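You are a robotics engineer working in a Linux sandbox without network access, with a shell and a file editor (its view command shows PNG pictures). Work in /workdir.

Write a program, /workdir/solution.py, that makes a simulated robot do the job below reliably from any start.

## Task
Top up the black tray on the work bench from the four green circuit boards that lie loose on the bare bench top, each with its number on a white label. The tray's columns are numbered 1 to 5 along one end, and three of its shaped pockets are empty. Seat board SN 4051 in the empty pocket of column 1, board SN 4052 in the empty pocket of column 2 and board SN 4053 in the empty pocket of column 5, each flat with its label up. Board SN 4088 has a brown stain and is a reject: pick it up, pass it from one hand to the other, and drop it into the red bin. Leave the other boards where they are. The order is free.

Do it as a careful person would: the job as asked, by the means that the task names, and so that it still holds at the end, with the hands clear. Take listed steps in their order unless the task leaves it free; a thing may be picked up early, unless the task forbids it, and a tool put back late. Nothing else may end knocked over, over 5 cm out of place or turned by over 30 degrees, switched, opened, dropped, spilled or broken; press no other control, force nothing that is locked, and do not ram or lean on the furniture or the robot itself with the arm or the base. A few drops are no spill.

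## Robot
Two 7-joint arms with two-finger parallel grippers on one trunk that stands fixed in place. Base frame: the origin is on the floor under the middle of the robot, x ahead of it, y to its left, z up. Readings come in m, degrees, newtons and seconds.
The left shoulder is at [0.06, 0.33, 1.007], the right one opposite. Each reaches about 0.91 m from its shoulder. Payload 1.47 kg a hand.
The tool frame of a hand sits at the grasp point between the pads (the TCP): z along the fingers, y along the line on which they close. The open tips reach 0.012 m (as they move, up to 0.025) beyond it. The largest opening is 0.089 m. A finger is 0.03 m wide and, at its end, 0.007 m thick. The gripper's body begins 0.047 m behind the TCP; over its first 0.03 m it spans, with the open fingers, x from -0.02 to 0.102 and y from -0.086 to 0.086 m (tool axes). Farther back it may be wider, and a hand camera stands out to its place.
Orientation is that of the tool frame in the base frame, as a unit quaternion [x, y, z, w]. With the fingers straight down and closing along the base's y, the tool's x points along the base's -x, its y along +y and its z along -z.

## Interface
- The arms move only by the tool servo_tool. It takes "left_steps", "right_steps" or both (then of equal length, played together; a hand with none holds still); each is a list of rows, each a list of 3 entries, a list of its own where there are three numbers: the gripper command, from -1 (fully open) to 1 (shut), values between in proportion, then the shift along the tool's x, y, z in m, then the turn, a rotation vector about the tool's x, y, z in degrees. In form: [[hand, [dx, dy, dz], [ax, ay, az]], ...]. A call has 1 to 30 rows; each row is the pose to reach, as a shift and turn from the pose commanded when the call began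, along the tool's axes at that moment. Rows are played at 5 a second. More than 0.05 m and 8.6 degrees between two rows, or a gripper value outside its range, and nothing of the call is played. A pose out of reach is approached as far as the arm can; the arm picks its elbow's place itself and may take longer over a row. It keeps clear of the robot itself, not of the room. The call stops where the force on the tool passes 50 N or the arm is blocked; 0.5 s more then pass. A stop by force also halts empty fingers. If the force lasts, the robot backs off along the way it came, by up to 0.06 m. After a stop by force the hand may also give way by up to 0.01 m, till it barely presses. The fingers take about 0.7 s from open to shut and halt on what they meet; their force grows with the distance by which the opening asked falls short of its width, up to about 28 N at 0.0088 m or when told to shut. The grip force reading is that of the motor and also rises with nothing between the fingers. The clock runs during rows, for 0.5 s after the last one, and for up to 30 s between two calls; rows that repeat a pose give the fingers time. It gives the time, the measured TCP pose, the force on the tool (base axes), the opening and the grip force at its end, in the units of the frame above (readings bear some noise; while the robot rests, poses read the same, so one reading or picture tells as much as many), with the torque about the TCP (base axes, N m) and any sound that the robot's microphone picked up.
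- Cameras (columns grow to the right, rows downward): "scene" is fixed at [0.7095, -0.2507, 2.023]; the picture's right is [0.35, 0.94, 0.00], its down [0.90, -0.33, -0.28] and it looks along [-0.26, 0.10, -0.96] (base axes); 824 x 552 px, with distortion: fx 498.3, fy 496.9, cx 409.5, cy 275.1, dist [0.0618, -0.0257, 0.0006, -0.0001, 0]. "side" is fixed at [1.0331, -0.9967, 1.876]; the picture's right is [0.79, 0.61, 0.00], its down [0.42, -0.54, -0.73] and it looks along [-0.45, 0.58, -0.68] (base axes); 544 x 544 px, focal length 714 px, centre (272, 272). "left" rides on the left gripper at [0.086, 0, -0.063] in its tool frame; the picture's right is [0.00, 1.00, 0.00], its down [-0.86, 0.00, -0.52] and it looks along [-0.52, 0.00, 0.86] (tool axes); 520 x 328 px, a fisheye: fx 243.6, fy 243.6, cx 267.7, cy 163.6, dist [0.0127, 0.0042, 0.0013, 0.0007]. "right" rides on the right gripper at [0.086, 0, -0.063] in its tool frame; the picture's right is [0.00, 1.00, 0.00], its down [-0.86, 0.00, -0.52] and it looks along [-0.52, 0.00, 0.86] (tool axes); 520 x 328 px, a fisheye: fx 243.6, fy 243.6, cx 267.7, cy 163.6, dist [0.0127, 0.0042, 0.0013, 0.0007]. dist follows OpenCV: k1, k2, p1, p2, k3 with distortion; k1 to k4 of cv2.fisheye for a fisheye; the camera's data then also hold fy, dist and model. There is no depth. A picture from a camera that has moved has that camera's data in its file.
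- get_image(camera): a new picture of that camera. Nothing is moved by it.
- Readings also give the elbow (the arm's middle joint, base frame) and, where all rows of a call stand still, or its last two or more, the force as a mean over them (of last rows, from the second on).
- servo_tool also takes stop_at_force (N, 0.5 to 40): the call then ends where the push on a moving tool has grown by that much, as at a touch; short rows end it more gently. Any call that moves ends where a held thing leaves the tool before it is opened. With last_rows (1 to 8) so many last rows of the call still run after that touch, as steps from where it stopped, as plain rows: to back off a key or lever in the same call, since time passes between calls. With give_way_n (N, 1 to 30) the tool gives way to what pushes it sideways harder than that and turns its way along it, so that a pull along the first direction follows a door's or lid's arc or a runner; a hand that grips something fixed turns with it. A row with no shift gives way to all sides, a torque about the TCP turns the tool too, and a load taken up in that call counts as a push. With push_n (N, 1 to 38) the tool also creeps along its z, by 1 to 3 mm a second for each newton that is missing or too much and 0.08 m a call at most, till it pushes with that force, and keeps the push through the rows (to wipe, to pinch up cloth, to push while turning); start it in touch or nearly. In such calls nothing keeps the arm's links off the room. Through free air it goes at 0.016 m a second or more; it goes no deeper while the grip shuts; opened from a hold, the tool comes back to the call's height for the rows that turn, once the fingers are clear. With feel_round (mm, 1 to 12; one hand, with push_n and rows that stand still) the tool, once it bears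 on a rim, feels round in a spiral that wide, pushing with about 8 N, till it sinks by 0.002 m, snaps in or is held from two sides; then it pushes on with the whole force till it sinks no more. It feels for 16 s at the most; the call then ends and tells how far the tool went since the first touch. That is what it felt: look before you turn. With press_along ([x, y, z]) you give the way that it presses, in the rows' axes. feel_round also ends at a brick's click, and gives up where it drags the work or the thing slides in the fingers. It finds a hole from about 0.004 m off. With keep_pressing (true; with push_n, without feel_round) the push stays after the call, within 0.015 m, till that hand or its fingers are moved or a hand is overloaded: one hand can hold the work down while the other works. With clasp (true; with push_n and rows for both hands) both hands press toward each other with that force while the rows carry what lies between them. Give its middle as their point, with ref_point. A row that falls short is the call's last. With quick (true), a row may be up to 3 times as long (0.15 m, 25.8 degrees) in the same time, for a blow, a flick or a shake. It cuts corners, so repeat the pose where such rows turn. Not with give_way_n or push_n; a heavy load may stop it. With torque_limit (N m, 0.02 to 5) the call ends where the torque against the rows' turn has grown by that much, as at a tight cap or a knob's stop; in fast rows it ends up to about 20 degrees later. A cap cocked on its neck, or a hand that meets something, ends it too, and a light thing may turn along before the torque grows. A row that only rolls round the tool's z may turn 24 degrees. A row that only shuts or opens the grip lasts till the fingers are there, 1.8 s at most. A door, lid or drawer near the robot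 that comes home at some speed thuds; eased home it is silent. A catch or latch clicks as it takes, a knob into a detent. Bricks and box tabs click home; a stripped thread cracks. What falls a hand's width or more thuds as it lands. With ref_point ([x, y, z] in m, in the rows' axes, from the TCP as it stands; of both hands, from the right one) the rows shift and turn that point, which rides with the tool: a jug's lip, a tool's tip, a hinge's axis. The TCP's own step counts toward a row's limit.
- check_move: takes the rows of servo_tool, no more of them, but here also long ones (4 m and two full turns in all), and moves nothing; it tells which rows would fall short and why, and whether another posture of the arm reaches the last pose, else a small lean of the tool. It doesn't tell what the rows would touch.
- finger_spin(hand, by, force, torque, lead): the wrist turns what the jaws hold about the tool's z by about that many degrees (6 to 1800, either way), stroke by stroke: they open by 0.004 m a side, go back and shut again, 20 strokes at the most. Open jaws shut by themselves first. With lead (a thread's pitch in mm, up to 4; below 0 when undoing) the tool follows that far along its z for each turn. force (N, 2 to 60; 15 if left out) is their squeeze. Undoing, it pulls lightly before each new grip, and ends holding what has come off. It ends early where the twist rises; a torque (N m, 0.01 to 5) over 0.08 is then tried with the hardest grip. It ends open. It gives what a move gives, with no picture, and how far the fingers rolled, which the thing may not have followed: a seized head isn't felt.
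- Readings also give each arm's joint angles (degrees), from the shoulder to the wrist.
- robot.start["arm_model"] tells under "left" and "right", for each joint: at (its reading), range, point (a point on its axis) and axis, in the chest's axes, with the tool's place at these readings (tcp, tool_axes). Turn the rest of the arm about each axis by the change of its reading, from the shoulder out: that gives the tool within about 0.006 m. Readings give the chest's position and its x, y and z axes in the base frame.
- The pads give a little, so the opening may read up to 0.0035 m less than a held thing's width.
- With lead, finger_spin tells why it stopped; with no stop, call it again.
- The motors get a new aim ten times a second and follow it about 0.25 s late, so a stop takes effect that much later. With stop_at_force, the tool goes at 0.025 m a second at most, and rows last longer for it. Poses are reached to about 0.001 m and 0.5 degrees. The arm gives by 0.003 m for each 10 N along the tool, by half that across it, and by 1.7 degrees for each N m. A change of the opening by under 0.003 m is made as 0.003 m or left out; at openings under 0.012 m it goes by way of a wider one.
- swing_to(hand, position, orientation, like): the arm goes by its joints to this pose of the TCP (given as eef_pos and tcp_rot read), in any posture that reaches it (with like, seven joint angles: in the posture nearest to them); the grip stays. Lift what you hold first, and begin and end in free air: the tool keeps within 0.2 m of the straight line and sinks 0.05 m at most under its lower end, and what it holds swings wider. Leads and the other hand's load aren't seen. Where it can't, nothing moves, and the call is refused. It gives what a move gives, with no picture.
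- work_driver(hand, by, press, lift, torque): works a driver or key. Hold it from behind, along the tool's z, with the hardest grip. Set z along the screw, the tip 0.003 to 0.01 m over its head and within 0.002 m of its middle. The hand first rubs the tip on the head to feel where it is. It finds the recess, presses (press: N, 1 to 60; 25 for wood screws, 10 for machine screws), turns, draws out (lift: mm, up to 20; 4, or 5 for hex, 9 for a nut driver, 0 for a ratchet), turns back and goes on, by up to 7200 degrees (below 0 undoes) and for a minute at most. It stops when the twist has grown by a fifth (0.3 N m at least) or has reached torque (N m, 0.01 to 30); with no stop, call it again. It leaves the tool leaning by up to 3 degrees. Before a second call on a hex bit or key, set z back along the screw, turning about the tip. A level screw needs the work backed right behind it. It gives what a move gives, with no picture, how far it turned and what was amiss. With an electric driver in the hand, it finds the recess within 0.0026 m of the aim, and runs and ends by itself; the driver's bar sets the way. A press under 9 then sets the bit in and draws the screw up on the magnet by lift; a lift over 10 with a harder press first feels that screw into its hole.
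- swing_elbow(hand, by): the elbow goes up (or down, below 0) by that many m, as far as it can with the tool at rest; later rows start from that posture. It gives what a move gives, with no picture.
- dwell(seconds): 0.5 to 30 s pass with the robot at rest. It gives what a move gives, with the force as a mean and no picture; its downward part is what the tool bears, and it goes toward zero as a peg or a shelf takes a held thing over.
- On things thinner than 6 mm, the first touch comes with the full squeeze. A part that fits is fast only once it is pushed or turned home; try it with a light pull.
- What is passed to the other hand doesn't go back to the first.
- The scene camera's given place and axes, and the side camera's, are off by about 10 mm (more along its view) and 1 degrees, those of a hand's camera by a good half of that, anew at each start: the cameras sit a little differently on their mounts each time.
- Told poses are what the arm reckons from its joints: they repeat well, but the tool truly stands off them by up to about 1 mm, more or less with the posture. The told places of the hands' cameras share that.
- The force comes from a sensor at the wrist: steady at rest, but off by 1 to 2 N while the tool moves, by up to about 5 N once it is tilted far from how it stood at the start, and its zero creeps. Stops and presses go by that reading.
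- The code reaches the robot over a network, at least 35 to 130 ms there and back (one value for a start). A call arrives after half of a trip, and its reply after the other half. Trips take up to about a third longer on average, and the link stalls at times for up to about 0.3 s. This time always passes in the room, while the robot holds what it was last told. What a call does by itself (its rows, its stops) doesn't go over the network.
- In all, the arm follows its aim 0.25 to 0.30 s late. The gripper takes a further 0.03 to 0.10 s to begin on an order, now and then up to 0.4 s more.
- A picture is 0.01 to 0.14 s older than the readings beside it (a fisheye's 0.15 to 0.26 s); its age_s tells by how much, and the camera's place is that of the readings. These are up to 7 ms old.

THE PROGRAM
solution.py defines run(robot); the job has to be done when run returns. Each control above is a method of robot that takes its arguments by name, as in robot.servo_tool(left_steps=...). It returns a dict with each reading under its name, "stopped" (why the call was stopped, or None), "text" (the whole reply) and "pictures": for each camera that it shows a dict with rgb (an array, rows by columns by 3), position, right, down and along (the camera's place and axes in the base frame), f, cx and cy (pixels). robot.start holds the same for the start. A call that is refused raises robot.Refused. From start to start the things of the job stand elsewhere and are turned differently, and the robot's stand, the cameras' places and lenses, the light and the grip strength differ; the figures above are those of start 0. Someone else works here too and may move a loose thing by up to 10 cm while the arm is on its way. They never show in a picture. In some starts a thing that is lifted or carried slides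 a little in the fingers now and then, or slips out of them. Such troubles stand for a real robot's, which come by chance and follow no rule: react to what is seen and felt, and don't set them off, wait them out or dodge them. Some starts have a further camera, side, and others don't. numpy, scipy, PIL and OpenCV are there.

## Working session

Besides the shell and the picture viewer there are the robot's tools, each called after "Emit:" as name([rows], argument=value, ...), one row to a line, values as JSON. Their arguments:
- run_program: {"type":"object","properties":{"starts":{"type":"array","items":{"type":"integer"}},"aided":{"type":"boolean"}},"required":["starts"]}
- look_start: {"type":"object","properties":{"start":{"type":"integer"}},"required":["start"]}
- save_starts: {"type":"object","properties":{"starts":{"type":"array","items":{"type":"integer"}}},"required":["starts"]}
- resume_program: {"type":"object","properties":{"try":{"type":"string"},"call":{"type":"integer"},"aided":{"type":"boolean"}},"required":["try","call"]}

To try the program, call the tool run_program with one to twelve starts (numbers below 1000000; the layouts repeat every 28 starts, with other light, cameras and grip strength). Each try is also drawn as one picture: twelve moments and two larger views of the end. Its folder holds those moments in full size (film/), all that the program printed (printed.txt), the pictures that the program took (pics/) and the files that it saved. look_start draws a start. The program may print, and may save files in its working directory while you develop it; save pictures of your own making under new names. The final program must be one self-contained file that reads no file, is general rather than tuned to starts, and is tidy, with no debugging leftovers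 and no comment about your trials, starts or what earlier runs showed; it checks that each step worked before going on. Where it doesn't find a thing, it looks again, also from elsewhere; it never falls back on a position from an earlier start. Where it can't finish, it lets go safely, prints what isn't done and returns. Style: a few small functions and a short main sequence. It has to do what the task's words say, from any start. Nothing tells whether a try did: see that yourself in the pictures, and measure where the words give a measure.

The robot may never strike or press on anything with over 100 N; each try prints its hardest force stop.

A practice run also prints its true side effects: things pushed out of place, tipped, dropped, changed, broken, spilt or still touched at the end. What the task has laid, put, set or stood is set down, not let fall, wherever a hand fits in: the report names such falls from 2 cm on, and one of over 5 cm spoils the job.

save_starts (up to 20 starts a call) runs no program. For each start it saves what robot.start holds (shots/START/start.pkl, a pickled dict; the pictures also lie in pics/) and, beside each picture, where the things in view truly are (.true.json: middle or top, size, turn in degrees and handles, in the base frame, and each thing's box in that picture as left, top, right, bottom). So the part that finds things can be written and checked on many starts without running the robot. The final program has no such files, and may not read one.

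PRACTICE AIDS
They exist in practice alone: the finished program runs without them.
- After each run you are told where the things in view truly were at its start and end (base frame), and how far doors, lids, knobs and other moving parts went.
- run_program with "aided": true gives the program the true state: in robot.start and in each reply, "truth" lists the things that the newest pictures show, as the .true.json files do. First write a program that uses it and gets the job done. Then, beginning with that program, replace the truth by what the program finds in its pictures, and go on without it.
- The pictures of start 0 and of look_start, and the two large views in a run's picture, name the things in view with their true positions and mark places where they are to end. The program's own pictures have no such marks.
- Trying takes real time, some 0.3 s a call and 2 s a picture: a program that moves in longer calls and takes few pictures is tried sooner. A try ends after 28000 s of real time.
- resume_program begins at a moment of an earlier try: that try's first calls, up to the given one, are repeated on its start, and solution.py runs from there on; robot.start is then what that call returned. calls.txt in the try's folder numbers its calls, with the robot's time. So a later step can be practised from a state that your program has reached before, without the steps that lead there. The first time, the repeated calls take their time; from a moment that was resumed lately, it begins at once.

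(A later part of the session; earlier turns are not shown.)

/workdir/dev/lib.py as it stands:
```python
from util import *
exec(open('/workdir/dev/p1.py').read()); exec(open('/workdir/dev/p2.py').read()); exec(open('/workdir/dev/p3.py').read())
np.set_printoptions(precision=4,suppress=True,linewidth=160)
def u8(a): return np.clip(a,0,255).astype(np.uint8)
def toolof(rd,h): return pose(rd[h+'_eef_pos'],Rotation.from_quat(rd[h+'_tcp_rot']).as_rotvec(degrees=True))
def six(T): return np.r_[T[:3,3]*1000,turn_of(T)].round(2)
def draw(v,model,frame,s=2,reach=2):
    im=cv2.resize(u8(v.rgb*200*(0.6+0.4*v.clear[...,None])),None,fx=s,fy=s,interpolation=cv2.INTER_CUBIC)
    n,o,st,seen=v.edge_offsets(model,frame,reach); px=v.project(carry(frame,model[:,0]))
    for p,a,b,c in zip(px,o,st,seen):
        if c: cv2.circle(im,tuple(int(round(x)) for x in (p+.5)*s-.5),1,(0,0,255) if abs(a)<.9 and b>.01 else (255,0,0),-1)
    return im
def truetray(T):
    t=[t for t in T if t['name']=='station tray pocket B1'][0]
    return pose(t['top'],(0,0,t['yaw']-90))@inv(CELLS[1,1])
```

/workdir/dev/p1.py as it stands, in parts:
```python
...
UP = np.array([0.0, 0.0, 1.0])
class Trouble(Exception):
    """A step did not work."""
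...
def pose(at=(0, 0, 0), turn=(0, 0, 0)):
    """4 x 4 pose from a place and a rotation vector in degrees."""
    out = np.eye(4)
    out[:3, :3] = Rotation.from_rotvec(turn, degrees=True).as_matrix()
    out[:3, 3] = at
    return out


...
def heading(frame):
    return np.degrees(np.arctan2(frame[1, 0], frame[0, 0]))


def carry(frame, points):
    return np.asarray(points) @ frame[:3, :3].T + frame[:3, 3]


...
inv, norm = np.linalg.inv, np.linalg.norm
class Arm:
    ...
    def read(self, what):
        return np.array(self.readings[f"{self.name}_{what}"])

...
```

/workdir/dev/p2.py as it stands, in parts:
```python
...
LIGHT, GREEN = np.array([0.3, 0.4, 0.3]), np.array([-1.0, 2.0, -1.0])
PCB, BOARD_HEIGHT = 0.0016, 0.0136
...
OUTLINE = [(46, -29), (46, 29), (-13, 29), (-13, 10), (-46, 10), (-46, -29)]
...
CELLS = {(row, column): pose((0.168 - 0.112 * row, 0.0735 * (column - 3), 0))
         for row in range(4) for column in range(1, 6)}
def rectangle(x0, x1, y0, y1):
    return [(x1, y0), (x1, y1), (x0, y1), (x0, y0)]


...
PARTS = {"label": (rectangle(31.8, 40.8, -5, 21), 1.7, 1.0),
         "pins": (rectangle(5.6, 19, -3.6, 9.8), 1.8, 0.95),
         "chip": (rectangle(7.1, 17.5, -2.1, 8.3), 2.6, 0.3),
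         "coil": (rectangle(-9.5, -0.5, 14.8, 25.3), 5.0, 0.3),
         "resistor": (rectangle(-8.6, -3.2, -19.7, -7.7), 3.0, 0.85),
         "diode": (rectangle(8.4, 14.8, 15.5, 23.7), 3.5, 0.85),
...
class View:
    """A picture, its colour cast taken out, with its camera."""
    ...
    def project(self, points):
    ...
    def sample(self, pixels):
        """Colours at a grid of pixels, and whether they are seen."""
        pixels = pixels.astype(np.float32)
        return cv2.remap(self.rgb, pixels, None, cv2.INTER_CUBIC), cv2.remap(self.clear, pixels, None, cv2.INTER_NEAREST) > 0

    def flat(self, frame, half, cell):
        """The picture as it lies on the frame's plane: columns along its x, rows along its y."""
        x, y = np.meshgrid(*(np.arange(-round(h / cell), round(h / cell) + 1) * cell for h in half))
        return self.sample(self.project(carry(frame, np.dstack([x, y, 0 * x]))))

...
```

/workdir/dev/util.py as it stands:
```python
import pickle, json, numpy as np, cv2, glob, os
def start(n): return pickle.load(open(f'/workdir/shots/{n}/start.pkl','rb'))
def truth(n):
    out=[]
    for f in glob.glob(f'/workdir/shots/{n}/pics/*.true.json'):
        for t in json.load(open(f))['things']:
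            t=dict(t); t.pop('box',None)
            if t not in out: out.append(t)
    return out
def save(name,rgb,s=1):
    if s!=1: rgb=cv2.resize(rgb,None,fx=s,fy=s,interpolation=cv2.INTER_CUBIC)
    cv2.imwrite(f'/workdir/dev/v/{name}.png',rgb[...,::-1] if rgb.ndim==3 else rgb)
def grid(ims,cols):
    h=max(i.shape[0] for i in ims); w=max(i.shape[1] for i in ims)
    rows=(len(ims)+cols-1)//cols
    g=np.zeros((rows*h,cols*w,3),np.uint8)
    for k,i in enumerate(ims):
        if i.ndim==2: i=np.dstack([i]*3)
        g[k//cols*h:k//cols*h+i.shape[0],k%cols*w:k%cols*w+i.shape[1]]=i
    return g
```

View /workdir/dev/v/g.png

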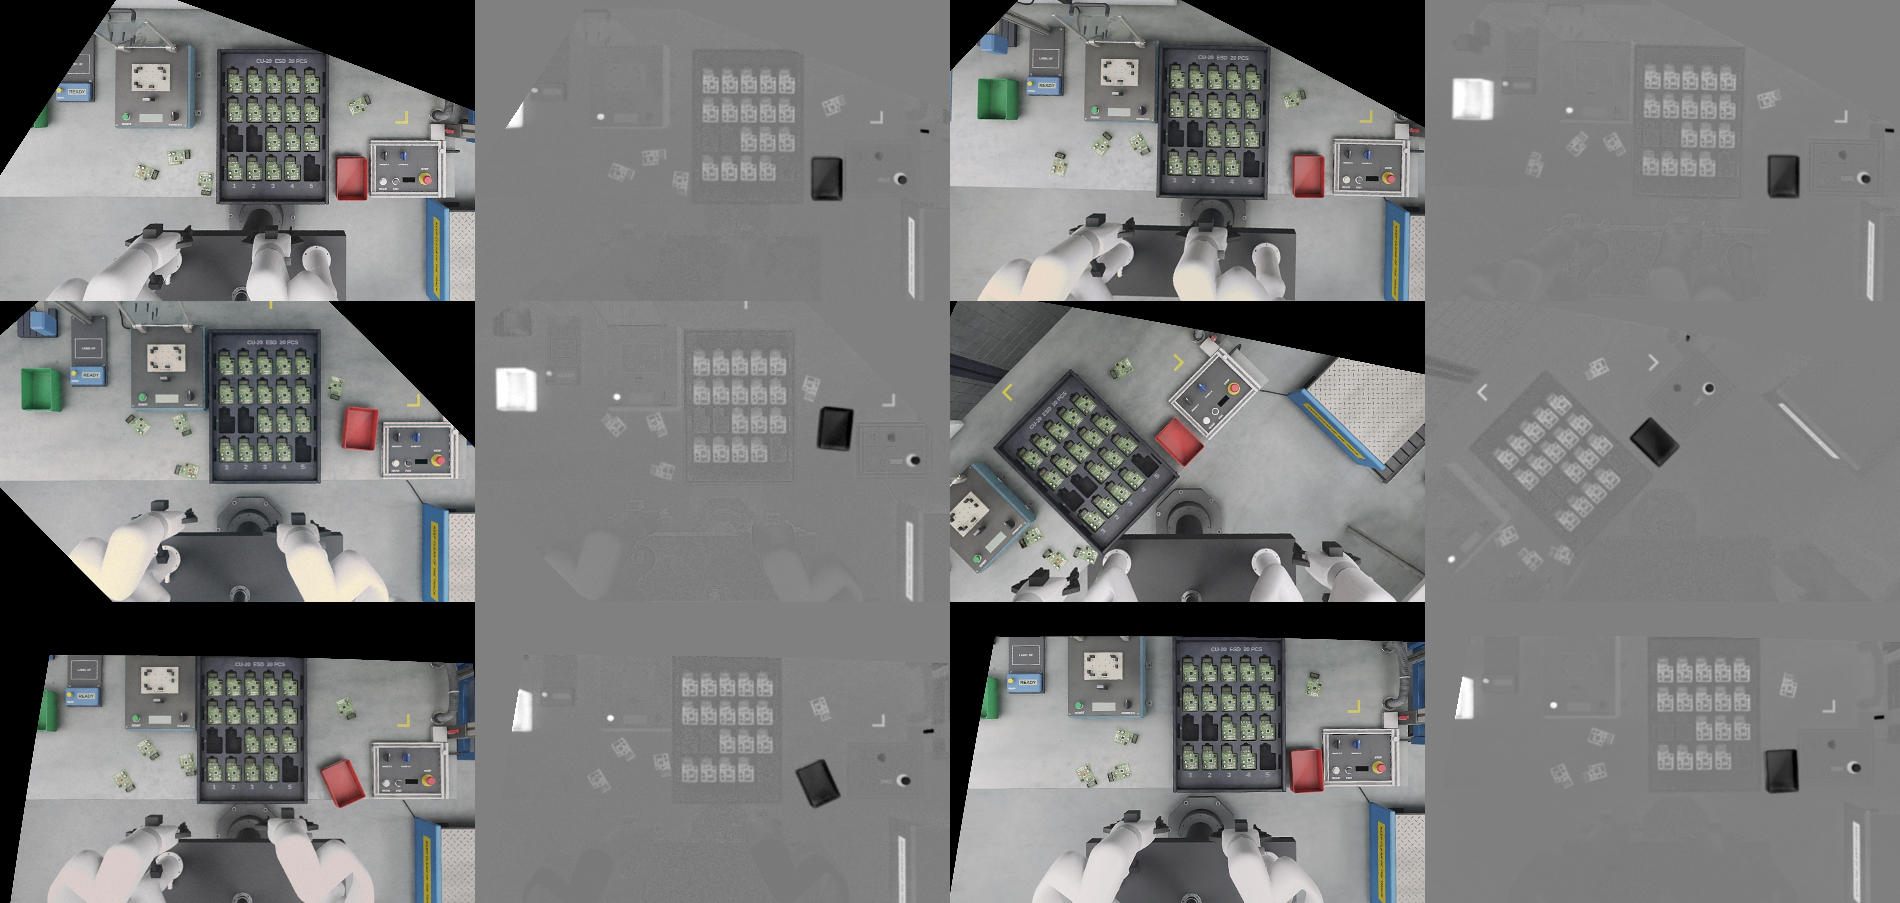

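```bash
cd /workdir/dev; cat > p3.py <<'E'

def blur(picture, width):
    return cv2.GaussianBlur(picture, (0, 0), width)


def board_templates(cell, turns):
    """A board from above at each turn: its greenness, its brightness, and what it covers."""
    middle, half = 150, round(0.057 / cell)
    top = np.zeros((2 * middle + 1, 2 * middle + 1, 3), np.float32)
    for corners, colour in [(OUTLINE, (1, 0.65, 1))] + [(corners, (0, light, 1)) for corners, _, light in PARTS.values()]:
        cv2.fillPoly(top, [np.round(2 * np.array(corners) + middle).astype(np.int32)], colour)
    top = blur(top, 1600 * cell)
    turned = []
    for turn in turns:
        warp = cv2.getRotationMatrix2D((middle, middle), -turn, 0.0005 / cell)
        warp[:, 2] += half - middle
        turned.append(cv2.warpAffine(top, warp, (2 * half + 1, 2 * half + 1)))
    green, light, cover = np.moveaxis(turned, -1, 0)
    return green, light / np.maximum(cover, 0.01), cover


def likeness(patches, templates, weights):
    """Weighted correlation of each patch with each template."""
    patches, templates, weights = (np.reshape(stack, (len(stack), np.size(templates[0]))) for stack in (patches, templates, weights))
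    weights = weights / weights.sum(1, keepdims=True)
    templates = templates - (templates * weights).sum(1, keepdims=True)
    spread = np.square(patches) @ weights.T - np.square(patches @ weights.T)
    return patches @ (templates * weights).T / np.sqrt((spread + 2e-4) * (np.square(templates) * weights).sum(1))


def spot_boards(view, centre, half, least=0.55):
    """Rough poses of the boards that lie round this point at its height, the clearest first."""
    cell, turns = 0.003, np.arange(0, 360, 6)
    green, light, cover = board_templates(cell, turns)
    rim = len(cover[0]) // 2
    colours, seen = view.flat(pose(centre + PCB * UP), np.ceil(np.divide(half, cell) + rim) * cell, cell / 2)
    colours = blur(colours * seen[..., None], 1)[::2, ::2]
    maps = np.float32([colours @ GREEN / (blur(colours @ LIGHT, 3) + 0.1), colours @ LIGHT])
    blob = blur(maps[0], 6) - blur(maps[0], 14)
    peaks = (blob == cv2.dilate(blob, np.ones((9, 9)))) & (blob > 0.008) & (cv2.dilate(blur(maps[0], 3), np.ones((25, 25))) < 0.6)
    rows, columns = np.nonzero(cv2.dilate(np.uint8(peaks), np.ones((13, 13)))[rim:-rim, rim:-rim])
    patches = np.lib.stride_tricks.sliding_window_view(maps, cover[0].shape, (1, 2))[:, rows, columns]
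    around = np.array([cv2.dilate(one, np.ones((5, 5))) for one in cover])
    scores = np.minimum(likeness(patches[0], green, around), likeness(patches[1], light, cover ** 4))
    places = centre + cell * np.column_stack([columns + rim - blob.shape[1] // 2, rows + rim - blob.shape[0] // 2, 0 * rows])
    boards = []
    while len(rows) and scores.max() > least:
        place, turn = np.unravel_index(scores.argmax(), scores.shape)
        boards.append(pose(places[place], turns[turn] * UP))
        scores[norm(places - places[place], axis=1) < 0.05] = 0
    return boards


def spot_tray(view, centre, half):
    """Rough pose of the tray, from the grid of its boards, and the cells that hold one."""
    boards = spot_boards(view, centre, half)
    places = np.array([board[:3, 3] for board in boards])
    cells = np.array([cell[:3, 3] for cell in CELLS.values()])
    votes = []
    for board, cell in itertools.product(boards, CELLS.values()):
        expected = carry(board @ inv(cell), cells)
        apart = norm(expected[:, None] - places, axis=2)
        filled = apart.min(1) < 0.025
        votes.append((filled.sum() - 0.7 * (view.sees(expected) & ~filled).sum(), filled, apart.argmin(1)))
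    if not votes or max(vote[0] for vote in votes) < 4:
        raise Trouble("the tray is not in view")
    _, filled, nearest = max(votes, key=lambda vote: vote[0])
    warp = cv2.estimateAffinePartial2D(cells[filled, :2].copy(), places[nearest[filled], :2].copy(), ransacReprojThreshold=0.012)[0]
    eye = view.camera[:3, 3]
    middle = eye + (np.append(warp[:, 2], centre[2]) - eye) / norm(warp[:, 0])
    return pose(middle, heading(warp) * UP), [key for key, full in zip(CELLS, filled) if full]


def spot_bin(view, centre, half):
    """Pose of the red bin's foot, x along its length."""
    cell = 0.003
    colours, seen = view.flat(pose(centre + BIN[2] * UP), half, cell)
    colours = blur(colours, 1)
    red = seen & (colours[..., 0] - colours[..., 1:].max(2) > 0.25 * colours[..., 0] + 0.03)
    for outline in cv2.findContours(np.uint8(red), cv2.RETR_EXTERNAL, cv2.CHAIN_APPROX_SIMPLE)[0]:
        middle, sides, turn = cv2.minAreaRect(outline)
        if np.allclose(np.sort(sides)[::-1] * cell, BIN[:2], atol=0.035):
            return pose(centre + cell * np.append(middle - np.array(red.shape[::-1]) // 2, 0), (turn + 90 * (sides[0] < sides[1])) * UP)
    raise Trouble("the red bin is not in view")
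BIN = (0.16, 0.115, 0.06)
E
python - <<'E'
s=open('/workdir/dev/p2.py').read()
if 'def sees' not in s:
    s=s.replace("    def flat(self","""    def sees(self, points):
        return self.sample(self.project(points)[None])[1][0]

    def flat(self""")
open('/workdir/dev/p2.py','w').write(s)
E
cat > t_spot.py <<'E'
from lib import *
import time
from scipy.ndimage import binary_fill_holes
ims=[]
for n in range(28):
    s=start(n); T=truth(n); v=View(s['pictures']['scene'])
    t0=time.time(); tray,full=spot_tray(v,np.array((0.55,0,0.9)),(0.6,0.95)); TF=truetray(T)
    fix=TF@inv(tray); v.camera=fix@v.camera
    C=np.array((0.55,0,0.88))
    B=[b for b in spot_boards(v,C,(0.6,0.95)) if not np.all(np.abs(carry(inv(TF),b[:3,3])[:2])<(.29,.21))]
    bn=spot_bin(v,C,(0.6,0.95)); dt=time.time()-t0
    loose=[t for t in T if t['name']=='circuit board' and t['centre'][2]<0.9]
    out=[]
    for t in loose:
        d=[norm(b[:2,3]-t['centre'][:2]) for b in B]; k=int(np.argmin(d))
        out.append(f"({(B[k][0,3]-t['centre'][0])*1e3:.0f},{(B[k][1,3]-t['centre'][1])*1e3:.0f},{(heading(B[k])-t['yaw']+90+180)%360-180:.0f})")
    t=[t for t in T if t['name']=='rework bin'][0]
    print(n,f'{dt:.2f}s',six(inv(TF)@tray)[[0,1,2,5]],[c for c in CELLS if c not in full],len(B),' '.join(out),'bin',((bn[:2,3]-t['centre'][:2])*1e3).round(),round((heading(bn)-t['yaw']+90)%180-90))
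    cell=0.004
    colours,seen=v.flat(pose(C),(0.6,0.95),cell)
    light=np.float32(blur(colours,0.8)@LIGHT)
    lg=np.log(light.clip(0.02))
    ring=np.concatenate([v.flat(b,(.07,.07),.01)[0].reshape(-1,3) for b in B])@LIGHT
    level=np.percentile(ring,60)
    rough=(cv2.morphologyEx(lg,cv2.MORPH_GRADIENT,np.ones((3,3)))>0.2)|(light<0.6*level)
    rough&=seen
    m=cv2.morphologyEx(np.uint8(rough),cv2.MORPH_CLOSE,np.ones((3,3)))
    m=cv2.morphologyEx(np.uint8(binary_fill_holes(m)),cv2.MORPH_OPEN,np.ones((9,9)))
    im=u8(colours*seen[...,None]*200); im[m>0]=im[m>0]*0.6+np.array([100,0,100])
    ims.append(im.transpose(1,0,2)[::-1,::-1])
save('g',grid(ims,4))
E
python t_spot.py
```

```text
0 1.06s [ 9.71 -2.34  2.71 -0.13] [(0, 5), (1, 1), (1, 2)] 4 (0,6,4) (-1,3,1) (-3,4,1) (0,1,3) bin [3. 2.] 0
1 0.85s [-24.25  -7.27   0.54   0.21] [(0, 5), (1, 1), (1, 2)] 5 (-1,3,2) (1,1,1) (-2,4,-2) (-4,1,-1) bin [3. 3.] -1
2 0.79s [10.14  1.99 -3.11  0.07] [(0, 5), (1, 1), (1, 2)] 4 (-2,3,1) (-2,3,0) (-2,2,-1) (-2,0,0) bin [6. 4.] 0
3 0.88s [16.91 -7.42  3.06 -0.22] [(0, 5), (1, 1), (1, 2)] 4 (-2,4,5) (0,3,-2) (0,1,-3) (-2,1,1) bin [-1.  5.] 0
4 1.00s [  2.72  15.44 -14.63  -0.2 ] [(0, 5), (1, 1), (1, 2)] 4 (2,-4,5) (1,0,3) (-1,1,-2) (-4,1,-0) bin [-2.  2.] 0
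5 0.80s [-3.4  -5.29  5.36 -0.45] [(0, 5), (1, 1), (1, 2)] 4 (-1,-1,2) (-1,-2,6) (-1,1,1) (4,0,1) bin [2. 5.] -1
6 0.80s [ 14.28 -14.19 -13.49  -0.27] [(0, 5), (1, 1), (1, 2)] 4 (-4,6,1) (-1,6,0) (-1,4,0) (0,1,1) bin [0. 2.] 0
7 0.77s [ -5.96   5.72 -11.99  -1.24] [(0, 5), (1, 1), (1, 2)] 4 (-3,-1,-1) (-2,2,5) (-3,2,0) (0,1,2) bin [1. 4.] -1
8 0.72s [ -0.79  11.07 -11.71   1.07] [(0, 5), (1, 1), (1, 2)] 4 (2,-2,1) (-1,-1,2) (0,0,-1) (-3,1,1) bin [-0.  7.] 0
9 0.96s [-4.99 -5.65 20.91  0.81] [(0, 5), (1, 1), (1, 2)] 4 (-1,-1,1) (-2,0,1) (0,0,-0) (-2,0,-3) bin [8. 4.] 0
10 0.81s [-15.39  10.07 -18.38  -0.22] [(0, 5), (1, 1), (1, 2)] 4 (-4,3,2) (-2,2,1) (-3,1,-0) (1,-3,-1) bin [1. 7.] 1
11 1.15s [-10.28  -4.92   0.99   0.16] [(0, 5), (1, 1), (1, 2)] 4 (-2,1,-1) (-1,1,-2) (1,-1,4) (-2,-1,0) bin [-2.  7.] 0
12 0.80s [ 21.   -21.72  -8.87  -0.93] [(0, 5), (1, 1), (1, 2)] 4 (-3,4,-2) (-2,3,0) (-4,3,-2) (-4,1,-3) bin [4. 7.] -1
13 0.77s [-0.57  6.61 -1.4  -0.43] [(0, 5), (1, 1), (1, 2)] 4 (-3,4,3) (-2,5,1) (0,3,4) (0,1,1) bin [0. 1.] 0Traceback (most recent call last):
  File "/workdir/dev/t_spot.py", line 11, in <module>
    bn=spot_bin(v,C,(0.6,0.95)); dt=time.time()-t0
  File "<string>", line 84, in spot_bin
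lib.Trouble: the red bin is not in view
```

View /workdir/dev/v/g.png

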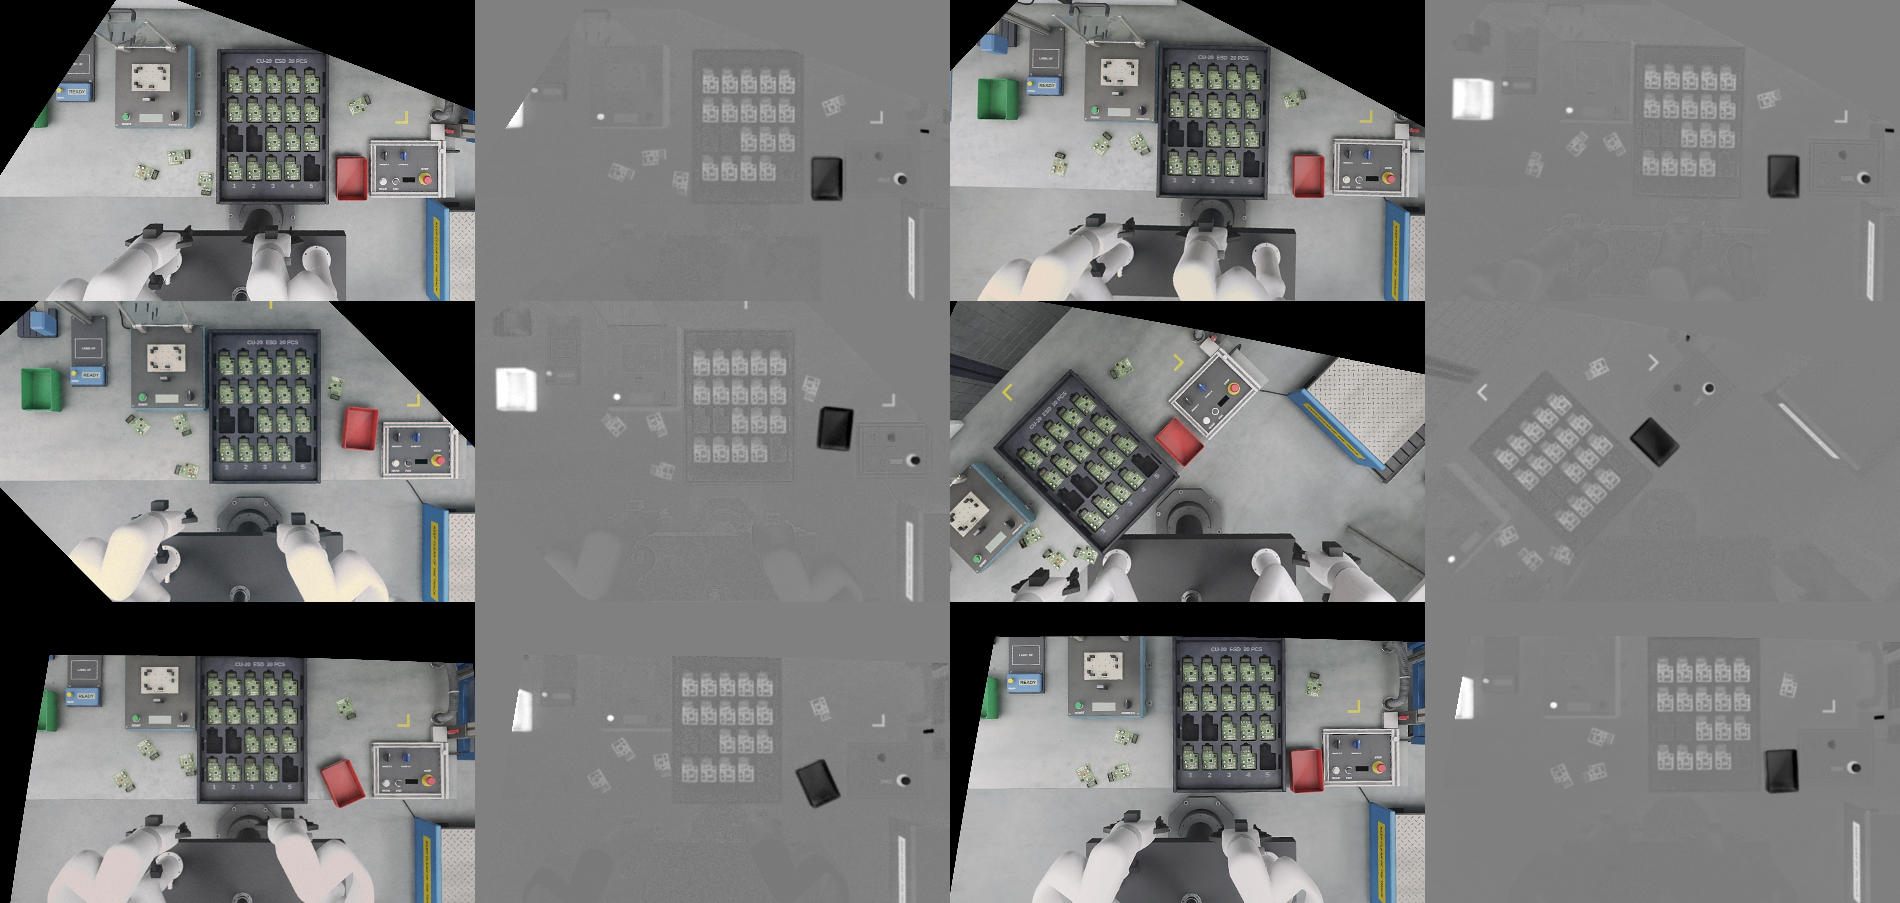

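```bash
cd /workdir/dev; python - <<'E'
s=open('p3.py').read()
s=s.replace("view.flat(pose(centre + BIN[2] * UP), half, cell)","view.flat(pose(centre + BIN[2] / 2 * UP), half, cell)")
s=s.replace("np.allclose(np.sort(sides)[::-1] * cell, BIN[:2], atol=0.035)","np.allclose(np.sort(sides)[::-1] * cell - 0.02, BIN[:2], atol=0.04)")
s=s.replace("            return pose(centre + cell * np.append","            print(np.round(np.array(sides)*3),end='')\n            return pose(centre + cell * np.append")
open('p3.py','w').write(s)
E
python t_spot.py; sed -i '/print(np.round(np.array(sides)/d' p3.py
```

```text
[123. 171.]0 1.11s [ 9.71 -2.34  2.71 -0.13] [(0, 5), (1, 1), (1, 2)] 4 (0,6,4) (-1,3,1) (-3,4,1) (0,1,3) bin [-5. -3.] 0
[168. 126.]1 0.93s [-24.25  -7.27   0.54   0.21] [(0, 5), (1, 1), (1, 2)] 5 (-1,3,2) (1,1,1) (-2,4,-2) (-4,1,-1) bin [-4. -3.] -1
[126. 174.]2 1.12s [10.14  1.99 -3.11  0.07] [(0, 5), (1, 1), (1, 2)] 4 (-2,3,1) (-2,3,0) (-2,2,-1) (-2,0,0) bin [-6. -4.] 0
[174. 127.]3 0.88s [16.91 -7.42  3.06 -0.22] [(0, 5), (1, 1), (1, 2)] 4 (-2,4,5) (0,3,-2) (0,1,-3) (-2,1,1) bin [ 0. -4.] 0
[120. 168.]4 0.95s [  2.72  15.44 -14.63  -0.2 ] [(0, 5), (1, 1), (1, 2)] 4 (2,-4,5) (1,0,3) (-1,1,-2) (-4,1,-0) bin [-5. -1.] 0
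[166. 141.]5 0.88s [-3.4  -5.29  5.36 -0.45] [(0, 5), (1, 1), (1, 2)] 4 (-1,-1,2) (-1,-2,6) (-1,1,1) (4,0,1) bin [ 1. -9.] -1
[126. 162.]6 1.06s [ 14.28 -14.19 -13.49  -0.27] [(0, 5), (1, 1), (1, 2)] 4 (-4,6,1) (-1,6,0) (-1,4,0) (0,1,1) bin [ 0. -4.] 0
[126. 168.]7 0.90s [ -5.96   5.72 -11.99  -1.24] [(0, 5), (1, 1), (1, 2)] 4 (-3,-1,-1) (-2,2,5) (-3,2,0) (0,1,2) bin [-7. -3.] -1
[170. 133.]8 0.85s [ -0.79  11.07 -11.71   1.07] [(0, 5), (1, 1), (1, 2)] 4 (2,-2,1) (-1,-1,2) (0,0,-1) (-3,1,1) bin [-6. -2.] 0
[129. 177.]9 0.83s [-4.99 -5.65 20.91  0.81] [(0, 5), (1, 1), (1, 2)] 4 (-1,-1,1) (-2,0,1) (0,0,-0) (-2,0,-3) bin [-5. -4.] 0
[127. 176.]10 0.88s [-15.39  10.07 -18.38  -0.22] [(0, 5), (1, 1), (1, 2)] 4 (-4,3,2) (-2,2,1) (-3,1,-0) (1,-3,-1) bin [-2. -6.] 1
[133. 167.]11 0.87s [-10.28  -4.92   0.99   0.16] [(0, 5), (1, 1), (1, 2)] 4 (-2,1,-1) (-1,1,-2) (1,-1,4) (-2,-1,0) bin [ 1. -2.] 0
[126. 174.]12 0.75s [ 21.   -21.72  -8.87  -0.93] [(0, 5), (1, 1), (1, 2)] 4 (-3,4,-2) (-2,3,0) (-4,3,-2) (-4,1,-3) bin [-7. -4.] -1
[120. 162.]13 0.71s [-0.57  6.61 -1.4  -0.43] [(0, 5), (1, 1), (1, 2)] 4 (-3,4,3) (-2,5,1) (0,3,4) (0,1,1) bin [ 0. -1.] 0
[155. 174.]14 0.79s [-14.58   7.61  17.01   0.66] [(0, 5), (1, 1), (1, 2)] 4 (-2,-4,-1) (-2,0,-1) (0,-2,1) (1,-8,4) bin [  5. -10.] 1
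[135. 168.]15 0.82s [-4.17 -8.17 22.48 -0.33] [(0, 5), (1, 1), (1, 2)] 4 (-1,2,4) (0,2,0) (-2,3,2) (-1,0,-1) bin [-3. -5.] 0
[128. 169.]16 0.74s [-18.01  -3.68 -16.82  -0.47] [(0, 5), (1, 1), (1, 2)] 4 (-1,1,2) (-1,2,0) (-2,0,8) (-3,2,3) bin [-5. -2.] -1
[134. 184.]17 0.64s [-10.41   2.27   0.05  -0.24] [(0, 5), (1, 1), (1, 2)] 4 (0,1,1) (0,-1,-2) (1,1,5) (-1,-1,3) bin [-4. -6.] 0
[126. 168.]18 0.80s [ 3.31 11.88 12.64 -0.95] [(0, 5), (1, 1), (1, 2)] 4 (0,-1,-2) (-1,0,2) (0,0,3) (-2,-3,4) bin [-5. -4.] 0
[126. 162.]19 0.78s [-9.49 13.7   6.92 -0.09] [(0, 5), (1, 1), (1, 2)] 4 (1,-2,2) (0,0,-1) (2,0,2) (2,-3,3) bin [ 0. -2.] 0
[165. 121.]20 0.90s [21.37 -3.72 -3.92  0.49] [(0, 5), (1, 1), (1, 2)] 4 (-5,2,-1) (-4,1,-2) (1,-16,-96) (-1,-3,-1) bin [-2.  0.] 0
[172. 130.]21 0.90s [-18.72  10.83  26.83  -0.  ] [(0, 5), (1, 1), (1, 2)] 4 (2,-2,2) (2,-1,4) (2,0,4) (1,0,3) bin [-1. -3.] 1
[168. 120.]22 1.03s [ -2.87  11.58 -24.97  -0.04] [(0, 5), (1, 1), (1, 2)] 4 (1,-4,-2) (-1,1,-1) (-1,-1,-2) (-2,1,4) bin [-4. -0.] 1
[139. 169.]23 0.75s [ -3.62 -10.22  -5.75  -0.43] [(0, 5), (1, 1), (1, 2), (3, 1), (3, 2)] 4 (-4,5,4) (-1,4,1) (-2,5,2) (0,-0,-0) bin [-5. -0.] -1
[170. 128.]24 0.72s [ 14.07  11.21 -21.21   0.18] [(0, 5), (1, 1), (1, 2)] 4 (-1,4,4) (0,2,2) (0,2,9) (-3,-2,4) bin [-6. -4.] 0
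[179. 130.]25 0.67s [13.59  5.81  9.94 -0.69] [(0, 5), (1, 1), (1, 2)] 4 (-4,3,1) (-2,3,2) (-2,2,-1) (-1,1,5) bin [-5. -4.] 1
[123. 171.]26 0.80s [-4.1   0.02 -0.9   0.08] [(0, 5), (1, 1), (1, 2)] 4 (-1,2,-1) (-1,1,-1) (-1,0,-7) (-2,-1,1) bin [-5. -2.] 0
[168. 129.]27 0.71s [12.67  1.49  9.5   0.54] [(0, 5), (1, 1), (1, 2)] 4 (1,4,5) (2,4,1) (-1,6,-3) (-1,0,2) bin [-5. -4.] -2
```

View /workdir/dev/v/g.png

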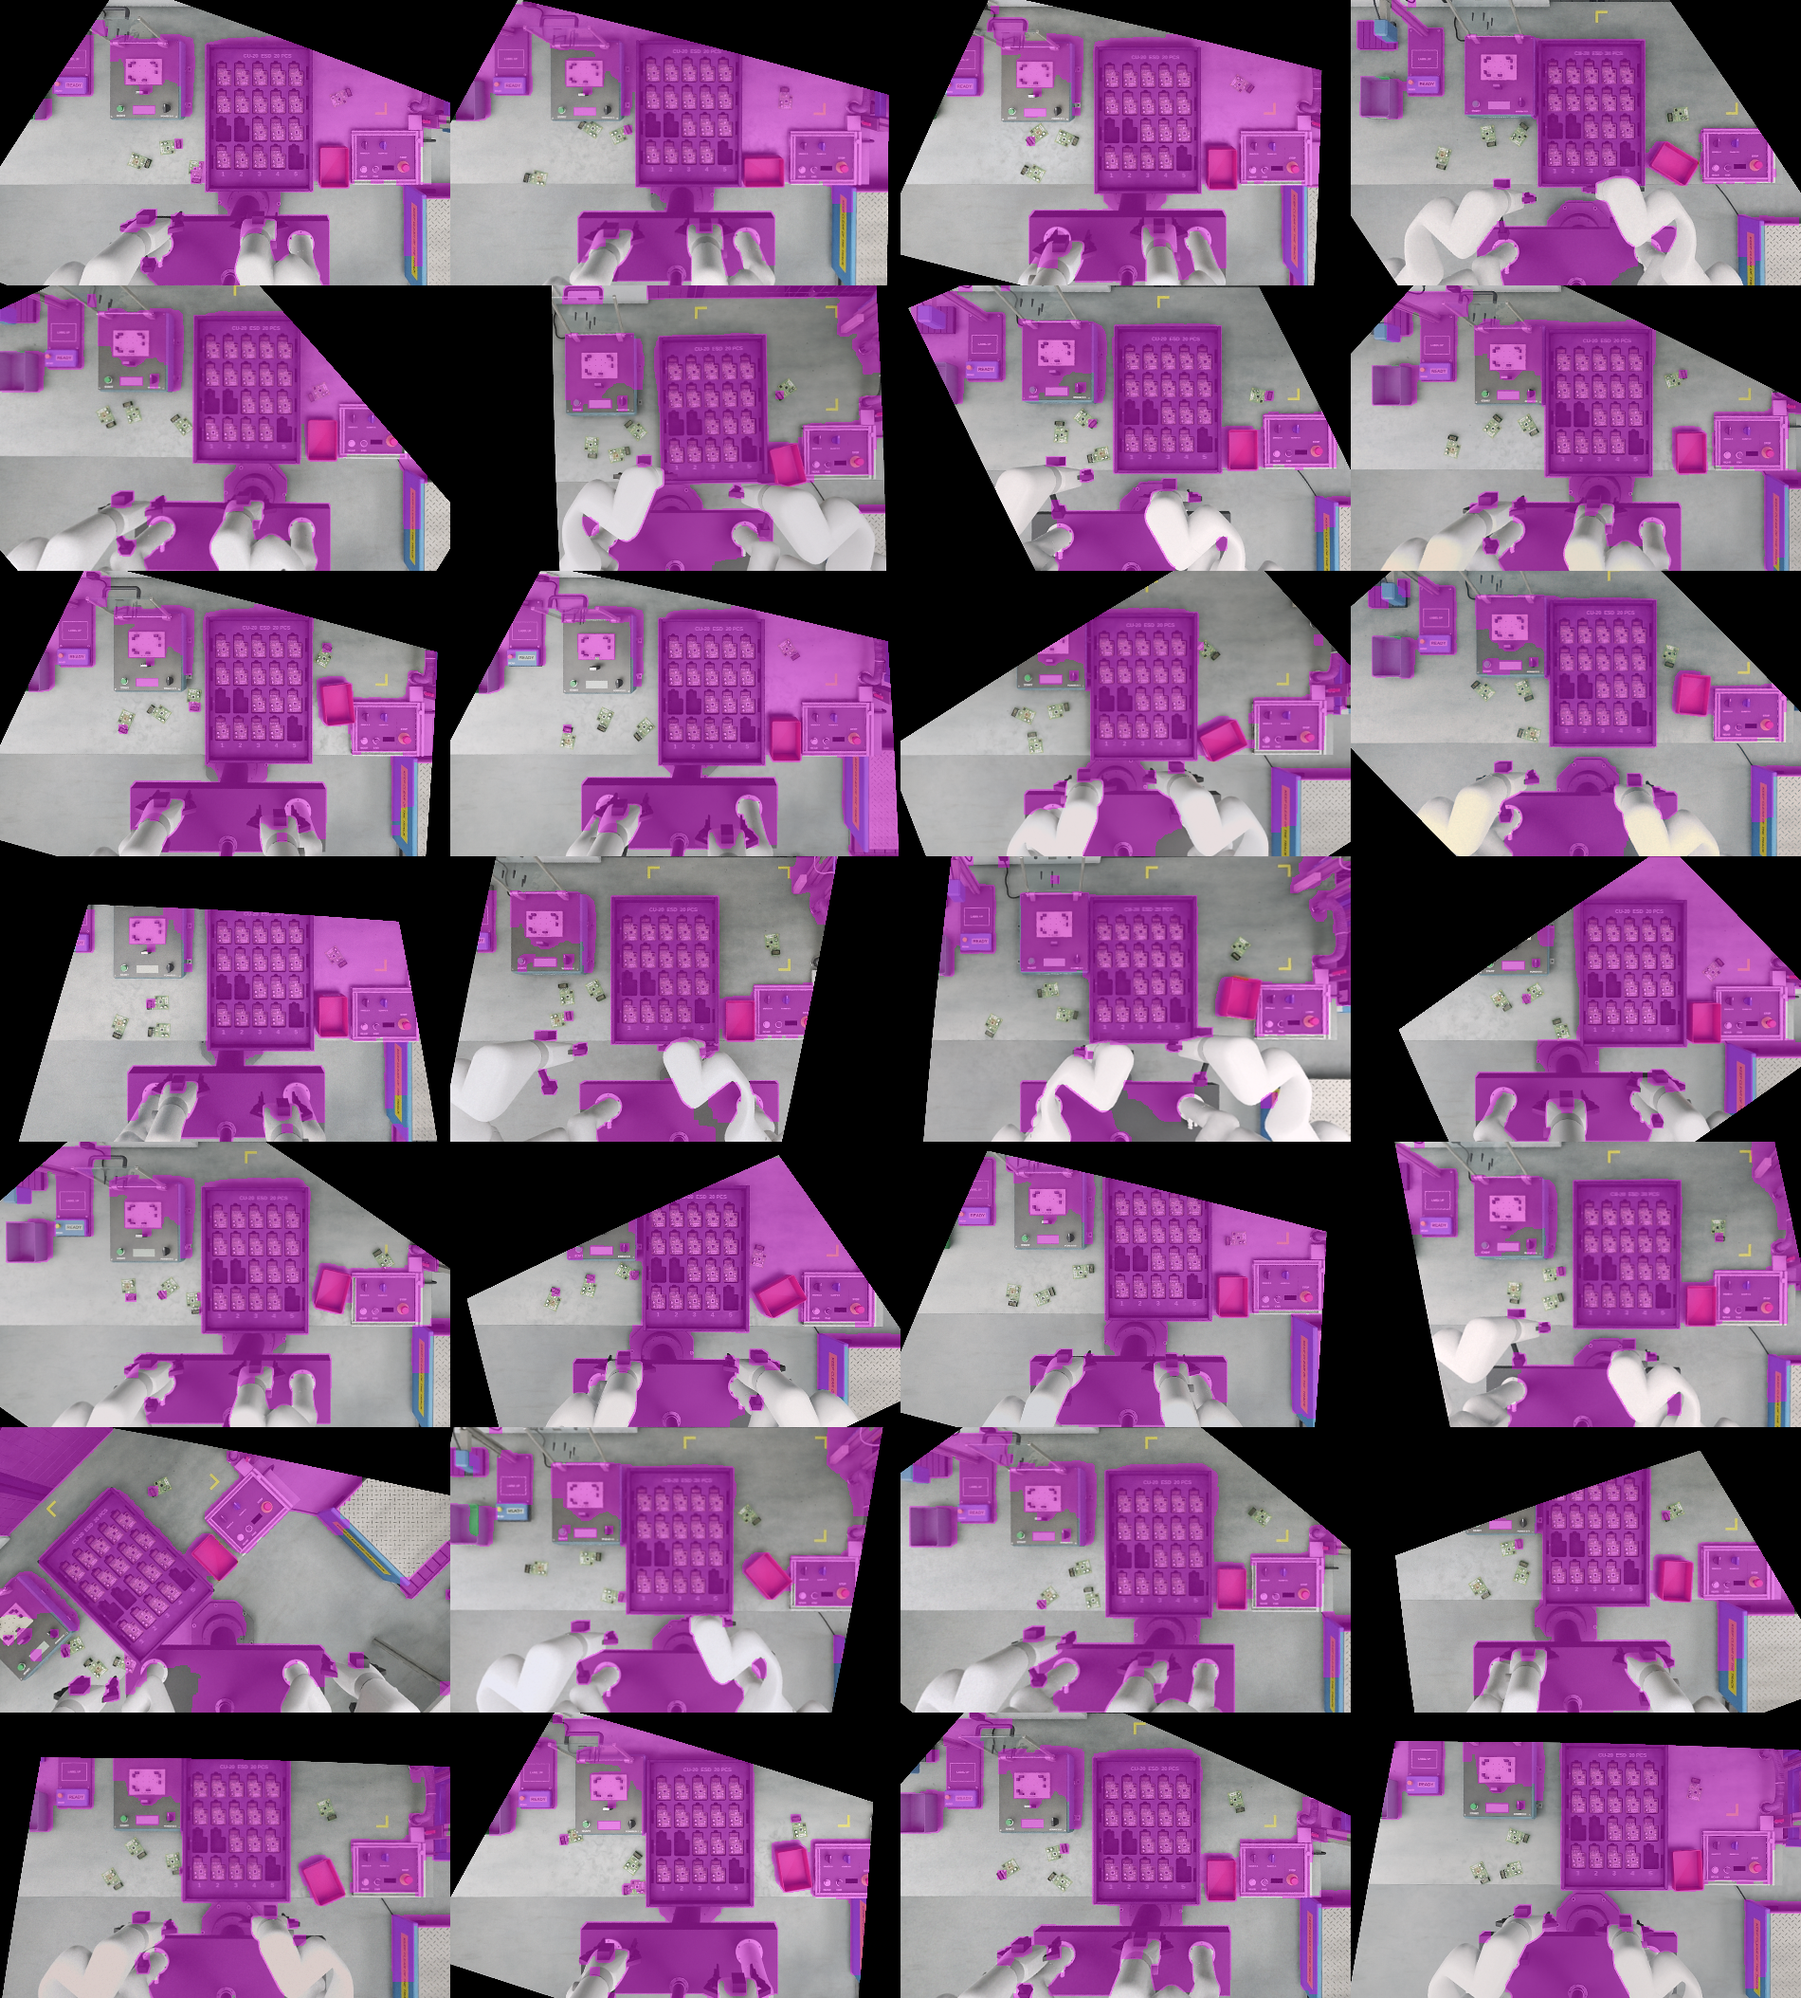

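```bash
cd /workdir/dev; cat > t_free.py <<'E'
from lib import *
ims=[]
for n in range(0,28):
    s=start(n); T=truth(n); v=View(s['pictures']['scene'])
    tray,full=spot_tray(v,np.array((0.55,0,0.9)),(0.6,0.95)); TF=truetray(T)
    v.camera=TF@inv(tray)@v.camera
    loose=[t for t in T if t['name']=='circuit board' and t['centre'][2]<0.9]
    loc=[carry(inv(TF),t['centre']) for t in loose]
    pick=[loose[int(np.argmax([l[1] for l in loc]))], loose[int(np.argmin([l[0]+(l[1]>0) for l in loc]))]]
    for t in pick:
        cell=0.004; F=pose((*t['centre'][:2],0.88))
        colours,seen=v.flat(F,(0.22,0.22),cell)
        red=blur(colours,0.8).min(2)
        level=np.percentile(red[35:76,35:76],65)
        dark=np.uint8(seen&(red<0.78*level))
        for b in loose:
            G=inv(F)@pose((*b['centre'][:2],0.88),(0,0,b['yaw']-90))
            cv2.fillPoly(dark,[np.int32(np.round(carry(G,[(x,y,0) for x,y in rectangle(-.058,.054,-.04,.04)])[:,:2]/cell+55))],0)
        m=cv2.morphologyEx(dark,cv2.MORPH_OPEN,np.ones((3,3)))
        im=u8(colours*seen[...,None]*200); im[m>0]=im[m>0]*0.6+np.array([100,0,100])
        ims.append(cv2.resize(np.ascontiguousarray(im.transpose(1,0,2)[::-1,::-1]),None,fx=2,fy=2))
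save('g',grid(ims,8))
E
python t_free.py
```

```text
(no output)
```

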